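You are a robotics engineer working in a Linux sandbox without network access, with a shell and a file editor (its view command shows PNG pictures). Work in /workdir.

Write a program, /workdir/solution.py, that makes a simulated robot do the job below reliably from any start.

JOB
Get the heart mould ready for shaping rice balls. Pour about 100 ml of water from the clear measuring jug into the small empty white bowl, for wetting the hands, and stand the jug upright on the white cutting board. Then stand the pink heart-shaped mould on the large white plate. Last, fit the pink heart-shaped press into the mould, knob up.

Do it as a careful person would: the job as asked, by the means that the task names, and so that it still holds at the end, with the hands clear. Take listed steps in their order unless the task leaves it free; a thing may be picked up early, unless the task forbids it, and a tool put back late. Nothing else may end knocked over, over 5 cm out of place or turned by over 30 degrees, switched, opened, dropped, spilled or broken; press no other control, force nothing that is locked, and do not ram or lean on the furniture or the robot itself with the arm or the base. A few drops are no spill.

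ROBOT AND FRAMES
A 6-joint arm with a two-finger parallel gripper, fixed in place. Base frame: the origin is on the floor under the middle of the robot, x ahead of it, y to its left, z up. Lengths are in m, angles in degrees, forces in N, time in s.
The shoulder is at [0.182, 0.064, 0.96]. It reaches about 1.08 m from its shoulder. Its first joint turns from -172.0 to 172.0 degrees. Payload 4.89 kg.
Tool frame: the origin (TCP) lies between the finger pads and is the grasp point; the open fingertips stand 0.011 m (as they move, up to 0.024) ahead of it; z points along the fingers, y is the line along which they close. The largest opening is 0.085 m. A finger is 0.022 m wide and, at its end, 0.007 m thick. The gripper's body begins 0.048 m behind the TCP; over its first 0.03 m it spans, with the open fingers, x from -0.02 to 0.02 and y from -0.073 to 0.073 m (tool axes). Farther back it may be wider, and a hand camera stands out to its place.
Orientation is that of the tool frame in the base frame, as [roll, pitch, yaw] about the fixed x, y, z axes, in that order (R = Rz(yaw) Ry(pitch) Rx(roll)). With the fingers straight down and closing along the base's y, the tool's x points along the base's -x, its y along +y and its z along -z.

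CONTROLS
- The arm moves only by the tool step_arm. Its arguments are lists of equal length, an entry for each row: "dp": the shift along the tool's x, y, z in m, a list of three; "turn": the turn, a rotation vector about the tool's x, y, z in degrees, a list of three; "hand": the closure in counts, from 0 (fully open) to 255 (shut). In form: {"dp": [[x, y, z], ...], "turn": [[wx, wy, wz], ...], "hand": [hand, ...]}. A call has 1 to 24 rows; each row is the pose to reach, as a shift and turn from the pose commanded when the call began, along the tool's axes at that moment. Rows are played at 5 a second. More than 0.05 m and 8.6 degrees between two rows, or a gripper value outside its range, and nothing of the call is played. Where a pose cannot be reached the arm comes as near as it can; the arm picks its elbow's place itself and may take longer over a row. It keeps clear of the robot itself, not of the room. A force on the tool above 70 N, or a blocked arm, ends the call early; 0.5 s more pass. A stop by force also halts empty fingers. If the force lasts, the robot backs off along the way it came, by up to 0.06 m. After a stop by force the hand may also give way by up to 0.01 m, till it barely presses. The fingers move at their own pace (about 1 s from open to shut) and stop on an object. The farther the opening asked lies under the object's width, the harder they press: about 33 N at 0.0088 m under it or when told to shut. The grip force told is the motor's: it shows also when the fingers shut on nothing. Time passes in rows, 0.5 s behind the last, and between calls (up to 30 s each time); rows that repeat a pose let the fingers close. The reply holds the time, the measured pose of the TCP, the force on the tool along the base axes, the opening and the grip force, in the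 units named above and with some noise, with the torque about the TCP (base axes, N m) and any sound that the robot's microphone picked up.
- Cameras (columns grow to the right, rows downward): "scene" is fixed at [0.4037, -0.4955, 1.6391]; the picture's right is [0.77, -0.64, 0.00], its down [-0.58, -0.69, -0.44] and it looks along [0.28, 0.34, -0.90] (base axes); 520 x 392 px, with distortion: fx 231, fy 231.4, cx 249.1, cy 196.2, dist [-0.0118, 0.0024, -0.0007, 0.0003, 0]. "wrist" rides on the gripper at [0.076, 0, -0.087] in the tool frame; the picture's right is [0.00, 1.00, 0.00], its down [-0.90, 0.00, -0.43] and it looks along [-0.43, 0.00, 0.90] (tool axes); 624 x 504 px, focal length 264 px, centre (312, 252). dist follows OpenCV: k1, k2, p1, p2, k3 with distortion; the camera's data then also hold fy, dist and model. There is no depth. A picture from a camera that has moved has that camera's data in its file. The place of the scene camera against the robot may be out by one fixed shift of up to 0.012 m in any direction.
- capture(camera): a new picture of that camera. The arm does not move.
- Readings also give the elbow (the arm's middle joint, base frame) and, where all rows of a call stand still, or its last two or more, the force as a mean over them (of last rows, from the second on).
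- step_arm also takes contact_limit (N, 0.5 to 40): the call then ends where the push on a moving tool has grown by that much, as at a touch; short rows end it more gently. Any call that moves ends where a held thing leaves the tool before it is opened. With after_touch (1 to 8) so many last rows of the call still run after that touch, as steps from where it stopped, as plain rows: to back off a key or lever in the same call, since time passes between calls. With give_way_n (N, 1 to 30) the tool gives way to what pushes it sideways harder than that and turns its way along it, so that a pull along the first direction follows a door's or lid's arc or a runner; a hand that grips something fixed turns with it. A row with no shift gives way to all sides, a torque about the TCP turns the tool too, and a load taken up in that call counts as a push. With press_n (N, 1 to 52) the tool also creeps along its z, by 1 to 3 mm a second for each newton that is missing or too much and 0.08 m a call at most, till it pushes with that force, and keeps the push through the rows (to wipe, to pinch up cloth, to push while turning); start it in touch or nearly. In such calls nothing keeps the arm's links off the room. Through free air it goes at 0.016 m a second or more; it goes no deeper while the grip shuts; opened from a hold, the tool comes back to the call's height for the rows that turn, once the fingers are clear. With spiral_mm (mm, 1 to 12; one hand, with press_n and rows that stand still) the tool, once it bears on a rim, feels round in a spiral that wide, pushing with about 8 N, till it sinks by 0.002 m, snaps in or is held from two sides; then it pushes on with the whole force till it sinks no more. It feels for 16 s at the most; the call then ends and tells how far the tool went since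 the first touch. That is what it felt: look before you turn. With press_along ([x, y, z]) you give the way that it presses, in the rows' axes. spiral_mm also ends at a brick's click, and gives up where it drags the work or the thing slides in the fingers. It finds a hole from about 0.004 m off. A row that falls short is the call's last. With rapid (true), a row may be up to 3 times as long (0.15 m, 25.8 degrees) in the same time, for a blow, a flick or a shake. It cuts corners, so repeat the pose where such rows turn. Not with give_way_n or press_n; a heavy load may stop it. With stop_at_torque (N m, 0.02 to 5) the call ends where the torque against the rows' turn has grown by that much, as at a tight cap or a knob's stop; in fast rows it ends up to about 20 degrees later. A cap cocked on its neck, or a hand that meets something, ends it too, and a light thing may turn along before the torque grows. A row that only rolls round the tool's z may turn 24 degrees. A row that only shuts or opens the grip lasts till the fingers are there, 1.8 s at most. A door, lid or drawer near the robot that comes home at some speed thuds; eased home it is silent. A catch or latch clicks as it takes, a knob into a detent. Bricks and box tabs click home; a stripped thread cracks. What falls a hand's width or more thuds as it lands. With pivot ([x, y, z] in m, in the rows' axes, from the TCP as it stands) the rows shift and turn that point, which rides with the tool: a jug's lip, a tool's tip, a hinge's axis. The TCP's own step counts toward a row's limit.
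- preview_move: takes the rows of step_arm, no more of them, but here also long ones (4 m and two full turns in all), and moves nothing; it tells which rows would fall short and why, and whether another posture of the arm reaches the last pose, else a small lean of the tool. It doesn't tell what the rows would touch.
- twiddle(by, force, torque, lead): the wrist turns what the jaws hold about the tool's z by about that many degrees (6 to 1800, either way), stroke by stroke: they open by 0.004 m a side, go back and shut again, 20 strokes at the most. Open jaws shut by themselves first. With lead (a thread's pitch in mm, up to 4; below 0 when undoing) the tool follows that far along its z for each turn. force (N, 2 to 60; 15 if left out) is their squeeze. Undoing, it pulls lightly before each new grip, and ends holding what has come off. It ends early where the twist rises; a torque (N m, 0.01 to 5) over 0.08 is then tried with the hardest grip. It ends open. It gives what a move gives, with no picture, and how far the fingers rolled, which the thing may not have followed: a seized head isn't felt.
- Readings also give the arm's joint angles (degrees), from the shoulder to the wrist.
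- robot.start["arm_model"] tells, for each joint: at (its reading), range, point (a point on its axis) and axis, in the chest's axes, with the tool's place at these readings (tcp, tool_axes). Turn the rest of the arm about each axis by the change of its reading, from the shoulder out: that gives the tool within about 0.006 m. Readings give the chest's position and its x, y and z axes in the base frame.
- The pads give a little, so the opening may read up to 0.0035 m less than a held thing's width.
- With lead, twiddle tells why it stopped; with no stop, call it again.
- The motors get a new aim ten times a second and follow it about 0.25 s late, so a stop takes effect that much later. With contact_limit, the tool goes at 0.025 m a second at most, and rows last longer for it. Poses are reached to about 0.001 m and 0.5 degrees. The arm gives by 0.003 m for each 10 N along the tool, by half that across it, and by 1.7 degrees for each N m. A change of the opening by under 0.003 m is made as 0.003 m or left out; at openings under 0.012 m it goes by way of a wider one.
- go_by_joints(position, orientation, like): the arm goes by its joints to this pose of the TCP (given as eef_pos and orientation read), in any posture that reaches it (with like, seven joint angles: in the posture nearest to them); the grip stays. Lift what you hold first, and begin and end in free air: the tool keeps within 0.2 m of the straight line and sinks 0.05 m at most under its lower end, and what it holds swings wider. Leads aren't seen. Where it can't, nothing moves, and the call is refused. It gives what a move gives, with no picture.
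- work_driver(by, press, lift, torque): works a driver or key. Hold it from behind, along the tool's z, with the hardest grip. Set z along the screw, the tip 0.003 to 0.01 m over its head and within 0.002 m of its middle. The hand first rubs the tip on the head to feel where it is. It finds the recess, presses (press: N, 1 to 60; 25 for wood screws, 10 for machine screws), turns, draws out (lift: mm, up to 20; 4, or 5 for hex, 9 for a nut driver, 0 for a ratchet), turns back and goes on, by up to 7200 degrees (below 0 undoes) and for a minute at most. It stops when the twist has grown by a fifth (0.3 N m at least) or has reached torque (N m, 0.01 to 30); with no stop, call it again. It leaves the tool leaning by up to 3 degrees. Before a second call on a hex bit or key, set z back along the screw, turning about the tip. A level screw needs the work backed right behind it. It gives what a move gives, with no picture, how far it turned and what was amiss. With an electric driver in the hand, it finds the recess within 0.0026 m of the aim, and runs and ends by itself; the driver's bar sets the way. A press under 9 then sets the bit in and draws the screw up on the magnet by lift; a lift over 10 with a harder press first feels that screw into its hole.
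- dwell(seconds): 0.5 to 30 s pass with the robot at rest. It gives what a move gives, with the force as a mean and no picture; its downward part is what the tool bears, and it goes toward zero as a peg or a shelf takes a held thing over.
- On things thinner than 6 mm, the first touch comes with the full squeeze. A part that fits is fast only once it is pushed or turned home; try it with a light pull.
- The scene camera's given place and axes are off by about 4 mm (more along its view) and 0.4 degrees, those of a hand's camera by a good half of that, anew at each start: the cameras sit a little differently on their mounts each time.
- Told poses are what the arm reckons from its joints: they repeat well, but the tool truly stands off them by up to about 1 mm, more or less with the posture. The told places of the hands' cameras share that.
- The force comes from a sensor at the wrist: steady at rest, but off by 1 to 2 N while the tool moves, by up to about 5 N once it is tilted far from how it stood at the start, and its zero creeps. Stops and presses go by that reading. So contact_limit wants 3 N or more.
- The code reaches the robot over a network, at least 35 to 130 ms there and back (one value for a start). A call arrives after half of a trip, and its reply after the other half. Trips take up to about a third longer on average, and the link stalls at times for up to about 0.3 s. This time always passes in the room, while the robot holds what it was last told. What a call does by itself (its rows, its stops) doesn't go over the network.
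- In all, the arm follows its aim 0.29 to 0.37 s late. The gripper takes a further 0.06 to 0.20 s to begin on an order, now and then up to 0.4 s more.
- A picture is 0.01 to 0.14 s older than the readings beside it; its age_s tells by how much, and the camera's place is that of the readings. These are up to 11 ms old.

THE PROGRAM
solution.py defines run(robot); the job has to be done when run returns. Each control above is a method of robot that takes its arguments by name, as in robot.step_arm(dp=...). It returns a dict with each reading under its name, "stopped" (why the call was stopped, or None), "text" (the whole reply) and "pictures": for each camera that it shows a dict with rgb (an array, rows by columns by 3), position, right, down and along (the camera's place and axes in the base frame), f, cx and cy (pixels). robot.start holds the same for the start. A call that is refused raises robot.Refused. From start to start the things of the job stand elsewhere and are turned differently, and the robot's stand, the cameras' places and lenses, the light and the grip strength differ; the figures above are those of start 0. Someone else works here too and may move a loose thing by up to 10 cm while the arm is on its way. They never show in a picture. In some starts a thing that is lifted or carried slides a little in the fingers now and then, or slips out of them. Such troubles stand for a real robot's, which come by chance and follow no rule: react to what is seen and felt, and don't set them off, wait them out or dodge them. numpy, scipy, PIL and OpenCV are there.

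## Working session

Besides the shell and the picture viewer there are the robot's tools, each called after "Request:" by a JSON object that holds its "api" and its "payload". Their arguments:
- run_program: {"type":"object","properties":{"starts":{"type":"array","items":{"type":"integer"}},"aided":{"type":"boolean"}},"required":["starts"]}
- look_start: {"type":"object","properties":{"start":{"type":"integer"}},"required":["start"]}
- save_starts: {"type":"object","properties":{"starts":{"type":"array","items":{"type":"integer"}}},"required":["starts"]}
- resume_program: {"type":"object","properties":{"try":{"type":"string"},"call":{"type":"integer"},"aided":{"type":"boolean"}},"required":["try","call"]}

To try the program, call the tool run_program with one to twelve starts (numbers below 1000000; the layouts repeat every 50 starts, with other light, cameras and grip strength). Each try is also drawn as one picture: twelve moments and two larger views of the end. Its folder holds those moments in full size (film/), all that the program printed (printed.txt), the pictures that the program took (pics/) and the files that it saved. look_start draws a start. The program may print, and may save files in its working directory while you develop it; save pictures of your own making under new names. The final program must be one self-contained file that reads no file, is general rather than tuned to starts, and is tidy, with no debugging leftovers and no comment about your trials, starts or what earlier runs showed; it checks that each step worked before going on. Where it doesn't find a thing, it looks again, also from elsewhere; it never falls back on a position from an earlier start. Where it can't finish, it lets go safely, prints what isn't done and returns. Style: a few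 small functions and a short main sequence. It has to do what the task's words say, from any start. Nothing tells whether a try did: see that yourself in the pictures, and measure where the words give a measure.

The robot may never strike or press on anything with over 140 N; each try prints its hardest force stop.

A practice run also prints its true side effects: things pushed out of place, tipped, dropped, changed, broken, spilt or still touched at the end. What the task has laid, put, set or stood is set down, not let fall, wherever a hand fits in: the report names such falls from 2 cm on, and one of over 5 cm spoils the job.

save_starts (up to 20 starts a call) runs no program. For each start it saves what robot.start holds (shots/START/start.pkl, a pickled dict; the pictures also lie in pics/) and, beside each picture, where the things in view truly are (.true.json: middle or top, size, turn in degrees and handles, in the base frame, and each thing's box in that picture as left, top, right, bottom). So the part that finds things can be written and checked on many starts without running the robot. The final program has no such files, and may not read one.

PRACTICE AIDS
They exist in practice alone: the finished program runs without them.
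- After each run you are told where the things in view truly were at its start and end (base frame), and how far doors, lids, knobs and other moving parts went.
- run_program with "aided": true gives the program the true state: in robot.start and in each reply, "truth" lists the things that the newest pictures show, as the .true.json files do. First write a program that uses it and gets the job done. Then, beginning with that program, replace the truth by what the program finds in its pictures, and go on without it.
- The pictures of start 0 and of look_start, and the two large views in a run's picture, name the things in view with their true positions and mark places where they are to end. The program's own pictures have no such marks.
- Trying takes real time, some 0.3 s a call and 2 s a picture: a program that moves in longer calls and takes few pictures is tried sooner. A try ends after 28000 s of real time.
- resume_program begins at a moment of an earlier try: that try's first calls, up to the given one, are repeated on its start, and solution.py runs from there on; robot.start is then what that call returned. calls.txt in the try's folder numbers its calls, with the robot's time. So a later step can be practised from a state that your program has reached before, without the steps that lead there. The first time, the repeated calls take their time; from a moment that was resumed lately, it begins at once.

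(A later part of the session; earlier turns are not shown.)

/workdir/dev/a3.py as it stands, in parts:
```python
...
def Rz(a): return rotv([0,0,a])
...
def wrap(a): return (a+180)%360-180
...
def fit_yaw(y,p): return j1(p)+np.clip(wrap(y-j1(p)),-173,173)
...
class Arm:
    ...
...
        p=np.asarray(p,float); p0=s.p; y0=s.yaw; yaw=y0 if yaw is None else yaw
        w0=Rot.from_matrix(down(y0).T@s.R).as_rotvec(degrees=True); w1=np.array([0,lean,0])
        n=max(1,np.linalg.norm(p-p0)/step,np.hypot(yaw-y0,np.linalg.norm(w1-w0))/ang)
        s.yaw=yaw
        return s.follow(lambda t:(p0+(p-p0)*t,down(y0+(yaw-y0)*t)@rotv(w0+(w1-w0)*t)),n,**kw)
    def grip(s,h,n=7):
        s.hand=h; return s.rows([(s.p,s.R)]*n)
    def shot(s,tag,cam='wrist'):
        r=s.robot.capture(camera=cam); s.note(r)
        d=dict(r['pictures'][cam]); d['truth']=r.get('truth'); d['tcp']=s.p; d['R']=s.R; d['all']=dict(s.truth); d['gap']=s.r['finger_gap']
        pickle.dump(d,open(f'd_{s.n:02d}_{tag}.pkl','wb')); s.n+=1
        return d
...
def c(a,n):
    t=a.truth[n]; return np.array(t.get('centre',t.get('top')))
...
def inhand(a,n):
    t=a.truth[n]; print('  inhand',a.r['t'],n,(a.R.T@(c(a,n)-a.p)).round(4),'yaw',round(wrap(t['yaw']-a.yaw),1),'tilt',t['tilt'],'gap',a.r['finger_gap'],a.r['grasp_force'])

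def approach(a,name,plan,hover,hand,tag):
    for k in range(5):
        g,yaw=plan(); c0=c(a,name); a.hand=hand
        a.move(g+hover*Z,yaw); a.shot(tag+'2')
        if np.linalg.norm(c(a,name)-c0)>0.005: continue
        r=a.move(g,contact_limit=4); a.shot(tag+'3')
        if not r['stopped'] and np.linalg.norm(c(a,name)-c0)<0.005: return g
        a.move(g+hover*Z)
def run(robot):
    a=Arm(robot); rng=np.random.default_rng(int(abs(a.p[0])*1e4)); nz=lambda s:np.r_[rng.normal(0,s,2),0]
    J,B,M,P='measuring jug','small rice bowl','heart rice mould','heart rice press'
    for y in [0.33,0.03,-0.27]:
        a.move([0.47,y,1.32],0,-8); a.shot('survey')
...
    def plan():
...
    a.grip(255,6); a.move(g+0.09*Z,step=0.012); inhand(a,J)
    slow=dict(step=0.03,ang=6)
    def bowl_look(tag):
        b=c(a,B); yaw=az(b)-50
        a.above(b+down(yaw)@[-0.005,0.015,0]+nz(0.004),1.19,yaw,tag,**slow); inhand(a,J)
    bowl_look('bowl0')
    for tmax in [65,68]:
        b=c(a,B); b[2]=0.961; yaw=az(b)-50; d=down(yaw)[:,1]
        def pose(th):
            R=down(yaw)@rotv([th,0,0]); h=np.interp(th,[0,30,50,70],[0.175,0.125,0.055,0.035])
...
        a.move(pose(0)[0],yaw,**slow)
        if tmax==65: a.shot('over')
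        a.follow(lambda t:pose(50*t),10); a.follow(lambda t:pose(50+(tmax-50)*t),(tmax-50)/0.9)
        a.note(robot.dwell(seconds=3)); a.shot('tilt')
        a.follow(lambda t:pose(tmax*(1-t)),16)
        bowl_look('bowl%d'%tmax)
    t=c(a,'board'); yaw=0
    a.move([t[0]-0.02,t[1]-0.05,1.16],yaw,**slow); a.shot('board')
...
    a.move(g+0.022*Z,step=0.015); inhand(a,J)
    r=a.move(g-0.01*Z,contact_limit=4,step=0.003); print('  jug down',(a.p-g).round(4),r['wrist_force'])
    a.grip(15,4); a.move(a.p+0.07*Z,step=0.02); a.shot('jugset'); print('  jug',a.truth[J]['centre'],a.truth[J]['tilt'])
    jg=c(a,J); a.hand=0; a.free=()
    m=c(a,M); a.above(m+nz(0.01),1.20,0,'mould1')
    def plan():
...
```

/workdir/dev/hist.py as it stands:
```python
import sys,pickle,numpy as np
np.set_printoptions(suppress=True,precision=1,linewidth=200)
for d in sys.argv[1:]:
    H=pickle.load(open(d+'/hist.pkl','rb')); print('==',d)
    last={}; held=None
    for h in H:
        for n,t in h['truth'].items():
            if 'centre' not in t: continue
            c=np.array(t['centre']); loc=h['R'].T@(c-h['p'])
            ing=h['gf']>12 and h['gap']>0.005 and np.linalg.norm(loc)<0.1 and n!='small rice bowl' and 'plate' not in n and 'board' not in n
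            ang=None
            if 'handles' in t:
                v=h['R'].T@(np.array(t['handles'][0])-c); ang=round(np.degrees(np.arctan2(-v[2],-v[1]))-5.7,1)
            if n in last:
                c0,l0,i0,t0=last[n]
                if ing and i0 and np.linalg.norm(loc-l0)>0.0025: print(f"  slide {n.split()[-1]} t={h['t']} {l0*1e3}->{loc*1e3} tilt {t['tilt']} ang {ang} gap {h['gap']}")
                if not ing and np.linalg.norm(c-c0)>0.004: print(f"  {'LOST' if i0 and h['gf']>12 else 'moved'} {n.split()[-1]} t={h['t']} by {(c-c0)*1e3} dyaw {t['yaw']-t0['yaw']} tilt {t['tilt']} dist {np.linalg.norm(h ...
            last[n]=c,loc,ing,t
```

View /workdir/view/a.png

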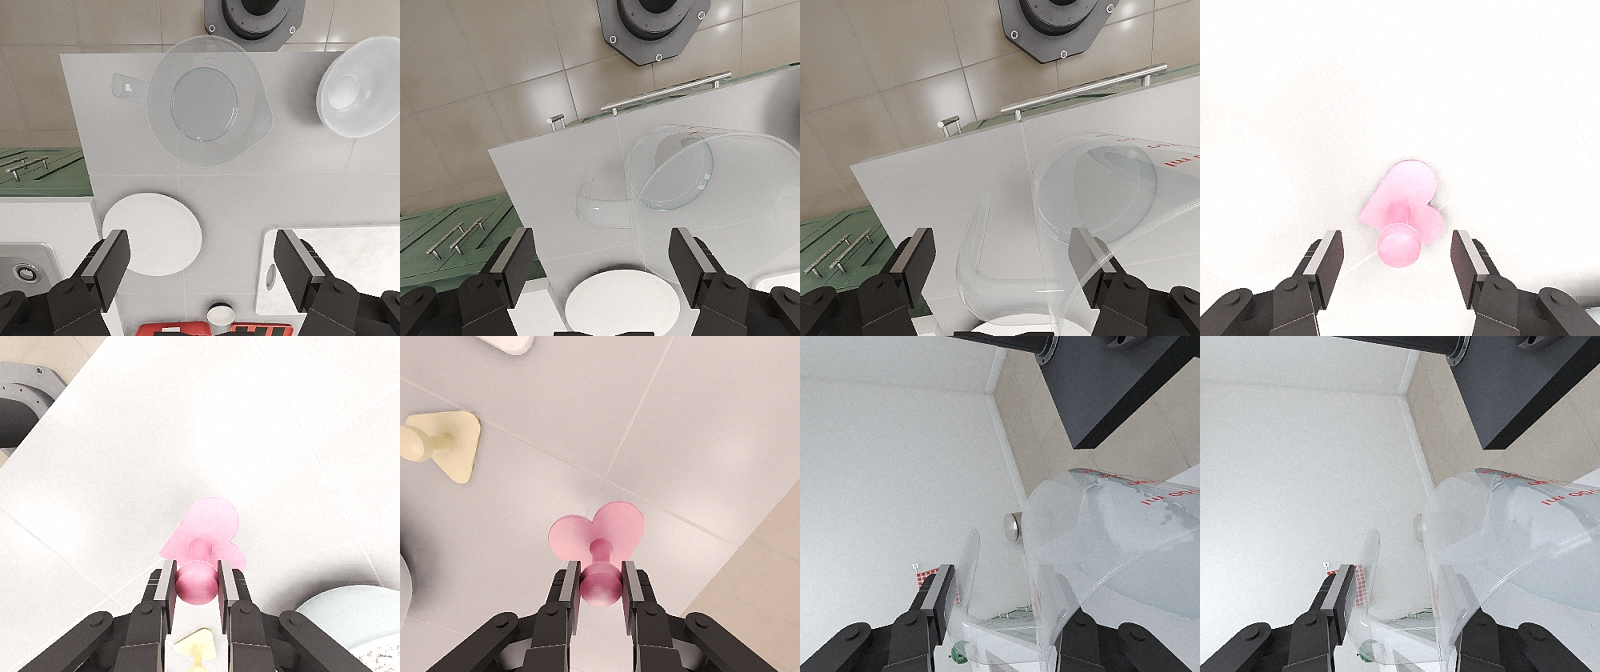

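```bash
cd /workdir; python3 - <<'E'
s=open('dev/a3.py').read()
head=s[:s.index('def run(robot)')]
open('dev/a4.py','w').write(head+'''
def run(robot):
    a=Arm(robot); J,B,M,P='measuring jug','small rice bowl','heart rice mould','heart rice press'
    a.move([0.47,0.25,1.25],0); a.shot('survey')
    for h in [140,160,175,190,205,220]: a.grip(h,3); print('hand',h,a.r['finger_gap'])
    slow=dict(step=0.03,ang=6)
    def plan():
        m=c(a,M); my=a.truth[M]['yaw']
        yaw,s=min([(wrap(my+s*47+k),s) for s in(-1,1) for k in(0,180)],key=lambda o:abs(o[0]))
        n=np.array([s*0.731,-0.682,0]); t=np.array([s*0.682,0.731,0])
        return np.r_[m[:2],0.930]+Rz(my)@(0.025*n+0.002*t),fit_yaw(yaw,m)
    g=approach(a,M,plan,0.045,150,'mould'); a.free=(M,); y0=a.yaw
    a.grip(255,5); inhand(a,M)
    a.move(g+0.075*Z,step=0.015); a.shot('mouldheld'); inhand(a,M)
    for k in range(3):
        a.move(g+[0.03,-0.25,0.075],y0-30,**slow); inhand(a,M); a.move(g+0.075*Z,y0,**slow); inhand(a,M)
    a.shot('mouldheld'); a.move(g+0.035*Z); r=a.move(g-0.005*Z,contact_limit=4,step=0.005); a.grip(170,3); a.move(a.p+0.1*Z); print('set',a.truth[M])
    def plan():
        p=c(a,P); return np.r_[p[:2],0.961],fit_yaw(a.truth[P]['yaw']+90,p)
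    a.move(np.r_[c(a,P)[:2],1.05]); a.shot('press1')
    g=approach(a,P,plan,0.03,90,'press'); a.free=(P,); y0=a.yaw
    a.grip(186,5); inhand(a,P)
    a.move(g+0.085*Z,step=0.015); a.shot('pressheld'); inhand(a,P)
    for k in range(3):
        a.move(g+[0.0,-0.25,0.085],y0*0.7,**slow); inhand(a,P); a.move(g+0.085*Z,y0,**slow); inhand(a,P)
        a.shot('pressheld')
''')
E
cp dev/a4.py solution.py
```

```text
(no output)
```

Request:
{"api": "run_program", "payload": {"starts": [9,11,14,55], "aided": true}}

```text
start 9: the program ran to its end; ended at 76 s after 44 calls; force stops 0; side effects: none; picture: runs/010_start9/film.png
truly, at the start (base frame, m): measuring jug middle [0.495, -0.341, 0.972], turned -179.0 degrees; small rice bowl middle [0.481, -0.059, 0.93], turned -108.0 degrees; board top [0.815, 0.08, 0.911], turned -88.0 degrees; heart rice mould middle [0.519, 0.099, 0.918], turned -21.0 degrees; serving plate top [0.795, -0.285, 0.906], turned -90.0 degrees; heart rice press middle [0.556, 0.5, 0.928], turned -26.0 degrees; heart mould top [0.519, 0.1, 0.9], turned -21.0 degrees
truly, at the end (base frame, m): measuring jug middle [0.495, -0.341, 0.972], turned -179.0 degrees; small rice bowl middle [0.481, -0.059, 0.93], turned -108.0 degrees; board top [0.815, 0.08, 0.911], turned -88.0 degrees; heart rice mould middle [0.518, 0.099, 0.918], turned -21.0 degrees; serving plate top [0.795, -0.285, 0.906], turned -90.0 degrees; heart rice press middle [0.571, 0.313, 0.917], turned 73.0 degrees; heart mould top [0.518, 0.1, 0.9], turned -21.0 degrees; triangle rice press middle [0.737, 0.36, 0.928], turned -90.0 degrees; rice spoon middle [0.802, 0.496, 0.996], turned 38.0 degrees; mixing bowl middle [0.815, 0.55, 0.958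], turned -90.0 degrees; triangle rice mould middle [0.897, 0.36, 0.918], turned -90.0 degrees
truly, parts that move: right unit drawer slides from 0 (shut) to 475 (open) mm: 0 at the start, 0 to 0 on the way, 0 at the end; lunch box catch turns from 0 (shut) to 100 (open) degrees: 0 at the start, 0 to 0 on the way, 0 at the end

start 11: the program ran to its end; ended at 80 s after 46 calls; force stops 0; side effects: heart press is still touched; picture: runs/010_start11/film.png
truly, at the start (base frame, m): measuring jug middle [0.446, -0.312, 0.972], turned -105.0 degrees; small rice bowl middle [0.5, 0.058, 0.93], turned -125.0 degrees; board top [0.815, 0.13, 0.911], turned -88.0 degrees; heart rice mould middle [0.436, 0.32, 0.918], turned 75.0 degrees; serving plate top [0.777, -0.198, 0.906], turned 2.0 degrees; heart rice press middle [0.564, 0.409, 0.928], turned -136.0 degrees; heart mould top [0.435, 0.32, 0.9], turned 75.0 degrees
truly, at the end (base frame, m): measuring jug middle [0.446, -0.312, 0.972], turned -105.0 degrees; small rice bowl middle [0.5, 0.058, 0.93], turned -125.0 degrees; board top [0.815, 0.13, 0.911], turned -88.0 degrees; heart rice mould middle [0.445, 0.267, 0.918], turned 76.0 degrees; serving plate top [0.777, -0.198, 0.906], turned 2.0 degrees; heart rice press middle [0.564, 0.409, 1.012], turned -136.0 degrees; heart mould top [0.444, 0.267, 0.9], turned 76.0 degrees; triangle rice press middle [0.737, 0.41, 0.928], turned -90.0 degrees; mixing bowl middle [0.815, 0.6, 0.958], turned -90.0 degrees; triangle rice mould middle [0.897, 0.41, 0.918], turned -90.0 degrees; white board middle [0.815, 0.13, 0.905], turned -88.0 degrees
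truly, parts that move: right middle cupboard door turns from 0 (shut) to 108 (open) degrees: 0 at the start, 0 to 0 on the way, 0 at the end; right unit drawer slides from 0 (shut) to 475 (open) mm: 0 at the start, 0 to 0 on the way, 0 at the end

start 14: the program ran to its end; ended at 96 s after 64 calls; force stops 0; side effects: small bowl was pushed out of place; picture: runs/010_start14/film.png
truly, at the start (base frame, m): measuring jug middle [0.504, -0.2, 0.972], turned 67.0 degrees; small rice bowl middle [0.434, 0.154, 0.93], turned 90.0 degrees; board top [0.815, 0.13, 0.911], turned -89.0 degrees; heart rice mould middle [0.429, 0.03, 0.918], turned -169.0 degrees; serving plate top [0.755, -0.261, 0.906], turned 2.0 degrees; heart rice press middle [0.535, 0.43, 0.928], turned -83.0 degrees; heart mould top [0.429, 0.029, 0.9], turned -169.0 degrees
truly, at the end (base frame, m): measuring jug middle [0.528, -0.262, 0.972], turned 91.0 degrees; small rice bowl middle [0.51, 0.136, 0.93], turned 88.0 degrees; board top [0.815, 0.13, 0.911], turned -89.0 degrees; heart rice mould middle [0.427, 0.031, 0.918], turned -170.0 degrees; serving plate top [0.755, -0.261, 0.906], turned 2.0 degrees; heart rice press middle [0.488, 0.413, 0.928], turned 16.0 degrees; heart mould top [0.427, 0.03, 0.9], turned -170.0 degrees; triangle rice press middle [0.737, 0.41, 0.928], turned -90.0 degrees; mixing bowl middle [0.815, 0.6, 0.958], turned -90.0 degrees; triangle rice mould middle [0.897, 0.41, 0.918], turned -90.0 degrees; white board middle [0.815, 0.13, 0.905], turned -89.0 degrees
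truly, parts that move: right unit drawer slides from 0 (shut) to 475 (open) mm: 0 at the start, 0 to 0 on the way, 0 at the end

start 55: the program ran to its end; ended at 75 s after 44 calls; force stops 0; side effects: heart press is still touched; picture: runs/010_start55/film.png
truly, at the start (base frame, m): measuring jug middle [0.408, -0.252, 0.972], turned -104.0 degrees; small rice bowl middle [0.394, -0.025, 0.93], turned 20.0 degrees; board top [0.765, 0.08, 0.911], turned -88.0 degrees; heart rice mould middle [0.488, 0.208, 0.918], turned -25.0 degrees; serving plate top [0.654, -0.341, 0.906], turned 54.0 degrees; heart rice press middle [0.526, 0.376, 0.928], turned -81.0 degrees; heart mould top [0.488, 0.209, 0.9], turned -25.0 degrees; triangle rice press middle [0.687, 0.36, 0.928], turned -90.0 degrees
truly, at the end (base frame, m): measuring jug middle [0.408, -0.252, 0.972], turned -104.0 degrees; small rice bowl middle [0.394, -0.025, 0.93], turned 20.0 degrees; board top [0.765, 0.08, 0.911], turned -88.0 degrees; heart rice mould middle [0.488, 0.209, 0.918], turned -25.0 degrees; serving plate top [0.654, -0.341, 0.906], turned 54.0 degrees; heart rice press middle [0.525, 0.374, 1.013], turned -76.0 degrees; heart mould top [0.488, 0.21, 0.9], turned -25.0 degrees; triangle rice press middle [0.687, 0.36, 0.928], turned -90.0 degrees; rice spoon middle [0.752, 0.496, 0.996], turned 38.0 degrees; mixing bowl middle [0.765, 0.55, 0.958], turned -90.0 degrees; triangle rice mould middle [0.847, 0.36, 0.918], turned -90.0 degrees; white board middle [0.765, 0.08, 0.905], turned -88.0 degrees
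truly, parts that move: right unit drawer slides from 0 (shut) to 475 (open) mm: 0 at the start, 0 to 0 on the way, 0 at the end
```

```bash
cd /workdir; grep hand\  runs/010_start9/log.txt | grep -v inhand | tr '\n' ';'; python3 dev/hist.py runs/010_*; for s in 9 11 14 55; do echo $s; grep -E 'inhand|left|!' runs/010_start$s/log.txt | sed 's/heart rice //; s/inhand//' | awk '{k=$2 $(NF-3); if(k!=p || /left/) print; p=k}' | cut -c1-120; done
```

```text
hand 140 0.0384;hand 160 0.0317;hand 175 0.0262;hand 190 0.0211;hand 205 0.0163;hand 220 0.0112;== runs/010_start11
  moved mould t=15.1 by [  9. -54.   0.] dyaw 1.0 tilt 0 dist 0.062 gap 0.0352
  moved mould t=24.1 by [ 1. -1. 72.] dyaw 0.0 tilt 1 dist 0.091 gap 0.0029
  moved mould t=27.2 by [  43. -247.   -4.] dyaw -29.0 tilt 1 dist 0.276 gap 0.0029
  moved mould t=30.2 by [-43. 247.   1.] dyaw 29.0 tilt 1 dist 0.227 gap 0.0029
  moved mould t=33.2 by [  43. -248.   -1.] dyaw -30.0 tilt 1 dist 0.276 gap 0.0029
  moved mould t=36.1 by [-44. 249.  -2.] dyaw 30.0 tilt 2 dist 0.229 gap 0.0029
  moved mould t=39.1 by [  45. -249.   -1.] dyaw -30.0 tilt 2 dist 0.278 gap 0.0029
  moved mould t=42.1 by [-45. 248.  -3.] dyaw 30.0 tilt 3 dist 0.228 gap 0.0029
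  moved mould t=43.6 by [  1.   1. -40.] dyaw 0.0 tilt 3 dist 0.029 gap 0.0029
  moved mould t=45.7 by [  0.   0. -20.] dyaw 0.0 tilt 3 dist 0.026 gap 0.0029
== runs/010_start14
  moved bowl t=14.3 by [ 62. -29.   0.] dyaw -2.0 tilt 0 dist 0.115 gap 0.0355
  moved bowl t=16.6 by [9. 4. 0.] dyaw -1.0 tilt 0 dist 0.092 gap 0.0355
  moved bowl t=27.2 by [3. 4. 0.] dyaw 0.0 tilt 0 dist 0.102 gap 0.0355
  moved mould t=42.5 by [ 0.  1. 75.] dyaw 0.0 tilt 0 dist 0.091 gap 0.0029
  moved jug t=45.5 by [ 23. -62.   0.] dyaw 25.0 tilt 0 dist 0.044 gap 0.0029
  moved mould t=45.5 by [  22. -240.    0.] dyaw 330.0 tilt 0 dist 0.236 gap 0.0029
  moved mould t=48.4 by [-22. 240.   1.] dyaw -330.0 tilt 0 dist 0.260 gap 0.0029
  moved mould t=51.3 by [  22. -240.   -7.] dyaw 330.0 tilt 2 dist 0.236 gap 0.0029
  moved mould t=54.2 by [-22. 239.   1.] dyaw -330.0 tilt 2 dist 0.260 gap 0.0029
  moved mould t=57.2 by [  23. -239.   -1.] dyaw 330.0 tilt 2 dist 0.235 gap 0.0029
  moved mould t=60.1 by [-24. 240. -10.] dyaw -330.0 tilt 6 dist 0.260 gap 0.0029
  moved mould t=61.5 by [  0.   0. -40.] dyaw 0.0 tilt 6 dist 0.028 gap 0.0029
  moved mould t=63.3 by [  0.  -1. -14.] dyaw 0.0 tilt 6 dist 0.029 gap 0.0029
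  moved mould t=65.0 by [-1.  2. -5.] dyaw -1.0 tilt 0 dist 0.038 gap 0.0281
  moved press t=84.7 by [-47. 233. -82.] dyaw 99.0 tilt 4 dist 0.236 gap 0.0221
== runs/010_start55
  moved mould t=21.1 by [ 0.  0. 71.] dyaw 0.0 tilt 3 dist 0.090 gap 0.0027
  moved mould t=24.1 by [  44. -247.    0.] dyaw -30.0 tilt 2 dist 0.276 gap 0.0027
  moved mould t=27.1 by [-44. 248.   0.] dyaw 30.0 tilt 2 dist 0.228 gap 0.0027
  moved mould t=29.9 by [  44. -249.    1.] dyaw -30.0 tilt 2 dist 0.278 gap 0.0027
  moved mould t=32.9 by [-44. 250.   0.] dyaw 30.0 tilt 2 dist 0.229 gap 0.0027
  moved mould t=35.8 by [  43. -250.    0.] dyaw -30.0 tilt 2 dist 0.279 gap 0.0027
  moved mould t=38.7 by [-42. 250.  -4.] dyaw 29.0 tilt 3 dist 0.229 gap 0.0027
  moved mould t=40.1 by [ -2.  -2. -40.] dyaw 1.0 tilt 4 dist 0.034 gap 0.0027
  moved mould t=42.4 by [  1.   1. -26.] dyaw 0.0 tilt 2 dist 0.026 gap 0.0027
== runs/010_start9
  moved mould t=21.7 by [-1.  0. 74.] dyaw 0.0 tilt 0 dist 0.090 gap 0.0029
  moved mould t=24.7 by [  42. -246.    0.] dyaw -30.0 tilt 0 dist 0.275 gap 0.0029
  moved mould t=27.6 by [-42. 247.  -5.] dyaw 30.0 tilt 1 dist 0.227 gap 0.0029
  moved mould t=30.5 by [  43. -248.    0.] dyaw -30.0 tilt 2 dist 0.278 gap 0.0029
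  moved mould t=33.4 by [-42. 248.   2.] dyaw 29.0 tilt 1 dist 0.229 gap 0.0029
  moved mould t=36.4 by [  43. -247.   -3.] dyaw -29.0 tilt 1 dist 0.276 gap 0.0029
  moved mould t=39.2 by [-44. 246.   2.] dyaw 30.0 tilt 1 dist 0.227 gap 0.0029
  moved mould t=40.6 by [  0.   0. -41.] dyaw 0.0 tilt 1 dist 0.035 gap 0.0029
  moved mould t=43.0 by [  0.   0. -28.] dyaw 0.0 tilt 1 dist 0.028 gap 0.0029
  moved press t=70.0 by [ 15.  63. -96.] dyaw 118.0 tilt 103 dist 0.193 gap 0.0221
9
   19.6 mould [0.0026 0.0252 0.0127] yaw -47.0 tilt 0 gap 0.0029 17.6
   27.6 mould [0.0027 0.0256 0.0181] yaw -47.0 tilt 1 gap 0.0029 18.6
   30.5 mould [0.0021 0.0259 0.018 ] yaw -47.0 tilt 2 gap 0.0029 18.0
   33.4 mould [0.0027 0.0253 0.0176] yaw -48.0 tilt 1 gap 0.0029 18.2
   56.5 press [-0.     -0.0002  0.033 ] yaw -90.0 tilt 0 gap 0.0269 17.4
   58.8 press [-0.0002  0.0002  0.033 ] yaw -89.0 tilt 1 gap 0.0269 16.7
   61.8 press [-0.0006  0.0003  0.0334] yaw -89.8 tilt 0 gap 0.0269 17.2
  stopped 70.0 stopped in row 9: the held thing left the tool; the commanded pose is 
   70.0 press [ 0.1007 -0.0777  0.1303] yaw 9.0 tilt 103 gap 0.0221 0.2
11
   21.9 mould [-0.0014  0.026   0.0127] yaw 47.0 tilt 0 gap 0.0029 25.2
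   24.1 mould [-0.0017  0.0252  0.0149] yaw 47.0 tilt 1 gap 0.0029 24.7
   36.1 mould [-0.0017  0.0259  0.0215] yaw 47.0 tilt 2 gap 0.0029 25.2
   42.1 mould [-0.0017  0.0257  0.0254] yaw 47.0 tilt 3 gap 0.0029 24.2
   59.6 press [0.0002 0.0005 0.0338] yaw -90.0 tilt 0 gap 0.0268 16.4
14
   40.3 mould [ 0.0013 -0.0254  0.0121] yaw -133.0 tilt 0 gap 0.0029 19.8
   51.3 mould [ 0.0019 -0.026   0.0184] yaw -133.0 tilt 2 gap 0.0029 20.0
   60.1 mould [ 0.0025 -0.0259  0.028 ] yaw -133.0 tilt 6 gap 0.0029 19.7
   76.7 press [-0.0001 -0.      0.0337] yaw -90.0 tilt 0 gap 0.0268 19.5
  stopped 84.7 stopped in row 10: the held thing left the tool; the commanded pose is
   84.7 press [0.0484 0.0057 0.1159] yaw 8.0 tilt 4 gap 0.0221 0.1
   87.5 press [0.0259 0.2366 0.1176] yaw 11.1 tilt 0 gap 0.0221 0.0
55
   18.9 mould [0.0018 0.0248 0.0122] yaw -47.0 tilt 0 gap 0.0027 20.1
   21.1 mould [0.0025 0.0253 0.0153] yaw -47.0 tilt 3 gap 0.0027 19.8
   24.1 mould [0.0016 0.0255 0.0154] yaw -47.0 tilt 2 gap 0.0027 20.3
   38.7 mould [0.0024 0.0261 0.0195] yaw -48.0 tilt 3 gap 0.0027 19.6
   53.8 press [-0.0001  0.      0.0338] yaw -90.0 tilt 0 gap 0.0268 18.4
   56.7 press [0.0007 0.0005 0.0336] yaw -90.0 tilt 3 gap 0.0268 17.8
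   59.7 press [ 0.0002 -0.0001  0.0337] yaw -89.3 tilt 2 gap 0.0268 18.4
   62.6 press [ 0.0004 -0.0017  0.033 ] yaw -86.0 tilt 4 gap 0.0268 18.3
   71.6 press [-0.     -0.0028  0.0327] yaw -85.3 tilt 8 gap 0.0264 18.4
   74.5 press [ 0.0001 -0.0026  0.032 ] yaw -85.0 tilt 7 gap 0.0264 17.5
```

```bash
cd /workdir; ls; ls dev; ls runs | head -80; cat dev/a3.py
```

```text
dev
pics
runs
shots
solution.py
start0
view
a1.py
a2.py
a3.py
a4.py
base.py
e1.py
e2.py
e3.py
geo.py
hist.py
kin.py
mont.py
sh.py
002_start1
004_start0
005_start0
006_start0
007_start1
008_start2
008_start3
008_start5
008_start7
009_start10
009_start11
009_start13
009_start14
009_start18
009_start24
009_start4
009_start55
009_start57
009_start6
009_start8
009_start9
010_start11
010_start14
010_start55
010_start9
import pickle
LOG=open('log.txt','w',buffering=1); HIST=[]
def print(*a): LOG.write(' '.join(map(str,a))+'\n')
import numpy as np, cv2
from scipy.spatial.transform import Rotation as Rot
CAM_P = np.array([0.076, 0, -0.087]); Z=np.array([0,0,1.])
def rotv(v): return Rot.from_rotvec(np.asarray(v,float), degrees=True).as_matrix()
def Rz(a): return rotv([0,0,a])
def down(y): return Rz(y)@np.diag([-1.,1.,-1.])
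def wrap(a): return (a+180)%360-180
def az(p): return np.degrees(np.arctan2(p[1],p[0]-0.06))
def j1(p): return az(p)-np.degrees(np.arcsin(0.1333/np.hypot(p[0]-0.06,p[1])))
def fit_yaw(y,p): return j1(p)+np.clip(wrap(y-j1(p)),-173,173)
JOB=('measuring jug','small rice bowl','heart rice mould','heart rice press','board','white board','serving plate')
class Arm:
    def __init__(s, robot):
        s.robot=robot; s.hand=0; s.n=0; s.truth={}; s.yaw=0; s.note(robot.start)
    def note(s,r):
        if 'eef_pos' in r:
            s.r=r; s.p=np.array(r['eef_pos']); s.R=Rot.from_euler('xyz', r['orientation'], degrees=True).as_matrix()
            for l in r['text'].split('\n'):
                if 'reach' in l or 'sound' in l or 'hear' in l: print('  !',r['t'],l)
            if r['stopped']: print('  stopped',r['t'],r['stopped'][:70])
        for t in r.get('truth',[]) or []:
            o=s.truth.get(t['name']); k='centre' if 'centre' in t else 'top'
            if o and k in o and t['name'] in JOB and t['name'] not in s.free and np.linalg.norm(np.subtract(o[k],t[k]))>0.006: print('  MOVED',s.r['t'],t['name'],o[k],t[k],o.get('yaw'),t.get('yaw'),'tcp',s.p)
            s.truth[t['name']]=t
        if 'eef_pos' in r: HIST.append(dict(t=r['t'],p=s.p,R=s.R,gap=r['finger_gap'],gf=r['grasp_force'],F=r['wrist_force'],stopped=r['stopped'],truth={t['name']:t for t in r['truth'] if t['name'] in JOB})); pickle.dump(HIST,open('hist.pkl','wb'))
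    free=()
    def rows(s, poses, **kw):
        dp=[(s.R.T@(p-s.p)).tolist() for p,R in poses]
        tn=[Rot.from_matrix(s.R.T@R).as_rotvec(degrees=True).tolist() for p,R in poses]
        r=s.robot.step_arm(dp=dp,turn=tn,hand=[int(s.hand)]*len(poses),**kw); s.note(r); return r
    def follow(s,f,n,**kw):
        parts=int(np.ceil(n/20)); m=int(np.ceil(n/parts))+2
        v=np.minimum(np.minimum(np.arange(1,m+1),np.arange(m,0,-1)),2.0); t=np.cumsum(v)/v.sum()
        for i in range(parts):
            r=s.rows([f((i+x)/parts) for x in t],**kw)
            if r['stopped']: break
        return r
    def move(s,p,yaw=None,lean=0,step=0.048,ang=8.2,**kw):
        p=np.asarray(p,float); p0=s.p; y0=s.yaw; yaw=y0 if yaw is None else yaw
        w0=Rot.from_matrix(down(y0).T@s.R).as_rotvec(degrees=True); w1=np.array([0,lean,0])
        n=max(1,np.linalg.norm(p-p0)/step,np.hypot(yaw-y0,np.linalg.norm(w1-w0))/ang)
        s.yaw=yaw
        return s.follow(lambda t:(p0+(p-p0)*t,down(y0+(yaw-y0)*t)@rotv(w0+(w1-w0)*t)),n,**kw)
    def grip(s,h,n=7):
        s.hand=h; return s.rows([(s.p,s.R)]*n)
    def shot(s,tag,cam='wrist'):
        r=s.robot.capture(camera=cam); s.note(r)
        d=dict(r['pictures'][cam]); d['truth']=r.get('truth'); d['tcp']=s.p; d['R']=s.R; d['all']=dict(s.truth); d['gap']=s.r['finger_gap']
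        pickle.dump(d,open(f'd_{s.n:02d}_{tag}.pkl','wb')); s.n+=1
        return d
    def above(s,xy,z,yaw,tag,**kw):
        s.move(np.r_[xy[:2],z]-down(yaw)@CAM_P,yaw,**kw); return s.shot(tag)
def c(a,n):
    t=a.truth[n]; return np.array(t.get('centre',t.get('top')))
def jug(a):
    j=a.truth['measuring jug']; u=Rz(j['yaw'])[:,0]; ax=np.array(j['centre'])-0.0125*u; ax[2]=0.9
    return ax,u,j['yaw']
def inhand(a,n):
    t=a.truth[n]; print('  inhand',a.r['t'],n,(a.R.T@(c(a,n)-a.p)).round(4),'yaw',round(wrap(t['yaw']-a.yaw),1),'tilt',t['tilt'],'gap',a.r['finger_gap'],a.r['grasp_force'])

def approach(a,name,plan,hover,hand,tag):
    for k in range(5):
        g,yaw=plan(); c0=c(a,name); a.hand=hand
        a.move(g+hover*Z,yaw); a.shot(tag+'2')
        if np.linalg.norm(c(a,name)-c0)>0.005: continue
        r=a.move(g,contact_limit=4); a.shot(tag+'3')
        if not r['stopped'] and np.linalg.norm(c(a,name)-c0)<0.005: return g
        a.move(g+hover*Z)
def run(robot):
    a=Arm(robot); rng=np.random.default_rng(int(abs(a.p[0])*1e4)); nz=lambda s:np.r_[rng.normal(0,s,2),0]
    J,B,M,P='measuring jug','small rice bowl','heart rice mould','heart rice press'
    for y in [0.33,0.03,-0.27]:
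        a.move([0.47,y,1.32],0,-8); a.shot('survey')
    ax,u,y=jug(a); a.above(ax+nz(0.01)+[-0.015,0,0],1.27,0,'jug1')
    def plan():
        ax,u,y=jug(a); g=ax+0.077*u+0.104*Z; return g,fit_yaw(y+90,g)
    g=approach(a,J,plan,0.075,15,'jug'); a.free=(J,)
    a.grip(255,6); a.move(g+0.09*Z,step=0.012); inhand(a,J)
    slow=dict(step=0.03,ang=6)
    def bowl_look(tag):
        b=c(a,B); yaw=az(b)-50
        a.above(b+down(yaw)@[-0.005,0.015,0]+nz(0.004),1.19,yaw,tag,**slow); inhand(a,J)
    bowl_look('bowl0')
    for tmax in [65,68]:
        b=c(a,B); b[2]=0.961; yaw=az(b)-50; d=down(yaw)[:,1]
        def pose(th):
            R=down(yaw)@rotv([th,0,0]); h=np.interp(th,[0,30,50,70],[0.175,0.125,0.055,0.035])
            return b-0.015*d+h*Z-R@[0,0.147,-0.041],R
        a.move(pose(0)[0],yaw,**slow)
        if tmax==65: a.shot('over')
        a.follow(lambda t:pose(50*t),10); a.follow(lambda t:pose(50+(tmax-50)*t),(tmax-50)/0.9)
        a.note(robot.dwell(seconds=3)); a.shot('tilt')
        a.follow(lambda t:pose(tmax*(1-t)),16)
        bowl_look('bowl%d'%tmax)
    t=c(a,'board'); yaw=0
    a.move([t[0]-0.02,t[1]-0.05,1.16],yaw,**slow); a.shot('board')
    t=c(a,'board'); g=t-down(yaw)@[0,0.077,0]+0.104*Z
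    a.move(g+0.022*Z,step=0.015); inhand(a,J)
    r=a.move(g-0.01*Z,contact_limit=4,step=0.003); print('  jug down',(a.p-g).round(4),r['wrist_force'])
    a.grip(15,4); a.move(a.p+0.07*Z,step=0.02); a.shot('jugset'); print('  jug',a.truth[J]['centre'],a.truth[J]['tilt'])
    jg=c(a,J); a.hand=0; a.free=()
    m=c(a,M); a.above(m+nz(0.01),1.20,0,'mould1')
    def plan():
        m=c(a,M); my=a.truth[M]['yaw']
        def room(yaw):
            pts=[m+down(yaw)@[0,s*0.06,0] for s in(-1,1)]
            return min(0.05,min(np.linalg.norm((p-c(a,n))[:2])-r for p in pts for n,r in[(B,0.06),(P,0.04)]))-abs(wrap(yaw))*1e-4
        yaw,s=max([(wrap(my+s*47+k),s) for s in(-1,1) for k in(0,180)],key=lambda o:room(o[0]))
        n=np.array([s*0.731,-0.682,0]); t=np.array([s*0.682,0.731,0])
        return np.r_[m[:2],0.924]+Rz(my)@(-0.009*n-0.002*t),fit_yaw(yaw,m)
    g=approach(a,M,plan,0.04,0,'mould'); a.free=(M,)
    a.grip(255,5); inhand(a,M)
    a.move(g+0.075*Z,step=0.015); a.shot('mouldheld'); inhand(a,M)
    pl=c(a,'serving plate'); pl[2]=0.906; yaw=az(pl)
    way=np.array([jg[0]-0.21,jg[1]-0.15,a.p[2]])
    a.move([min(a.p[0],way[0]),a.p[1],a.p[2]],yaw,**slow); a.move(way,**slow)
    a.move(np.r_[pl[:2]-0.02*Rz(yaw)[:2,0],1.05],**slow); a.shot('plate'); inhand(a,M)
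    pl=c(a,'serving plate'); g=np.r_[pl[:2],0.930]
    a.move(g+0.012*Z,**slow); r=a.move(g-0.01*Z,contact_limit=4,step=0.003); print('  mould down',(a.p-g).round(4),r['wrist_force'])
    a.grip(0,3); a.move(a.p+0.07*Z,step=0.02); a.shot('mouldset'); print('  mould',a.truth[M]); a.free=()
    a.move(np.r_[way[:2],1.10],0)
    p=c(a,P); a.above(p+nz(0.01),1.20,0,'press1')
    m=c(a,M); Y=az(m)-60
    def plan():
        p=c(a,P); return np.r_[p[:2],0.961],fit_yaw(Y-a.truth[M]['yaw']+a.truth[P]['yaw'],p)
    g=approach(a,P,plan,0.03,60,'press'); a.free=(P,)
    a.grip(255,5)
    a.move(g+0.085*Z,step=0.015); a.shot('pressheld'); inhand(a,P)
    a.move([min(a.p[0],way[0]),a.p[1],a.p[2]],0,**slow); a.move(np.r_[way[:2],a.p[2]],**slow)
    a.above(m+down(Y)@[-0.008,0,0],1.015+0.087,Y,'pair',**slow); inhand(a,P)
    tm,tp=a.truth[M],a.truth[P]; dy=wrap(tm['yaw']-tp['yaw'])
    g=c(a,M)-Rz(tm['yaw'])@[0,0.0003,0]+Rz(dy)@(a.p-c(a,P)); g[2]=a.p[2]-(tp['foot_top_z'][0]-tm['foot_top_z'][0])
    a.move(g+0.044*Z,a.yaw+dy,**slow); a.shot('entry')
    r=a.move(g-0.006*Z,contact_limit=4,step=0.003); print('  press down',(a.p-g).round(4),r['wrist_force'])
    a.grip(110,3); a.move(a.p+0.05*Z,step=0.02); a.hand=0
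    a.above(m,1.12,Y,'final'); print('  end',a.truth[M],a.truth[P])
```

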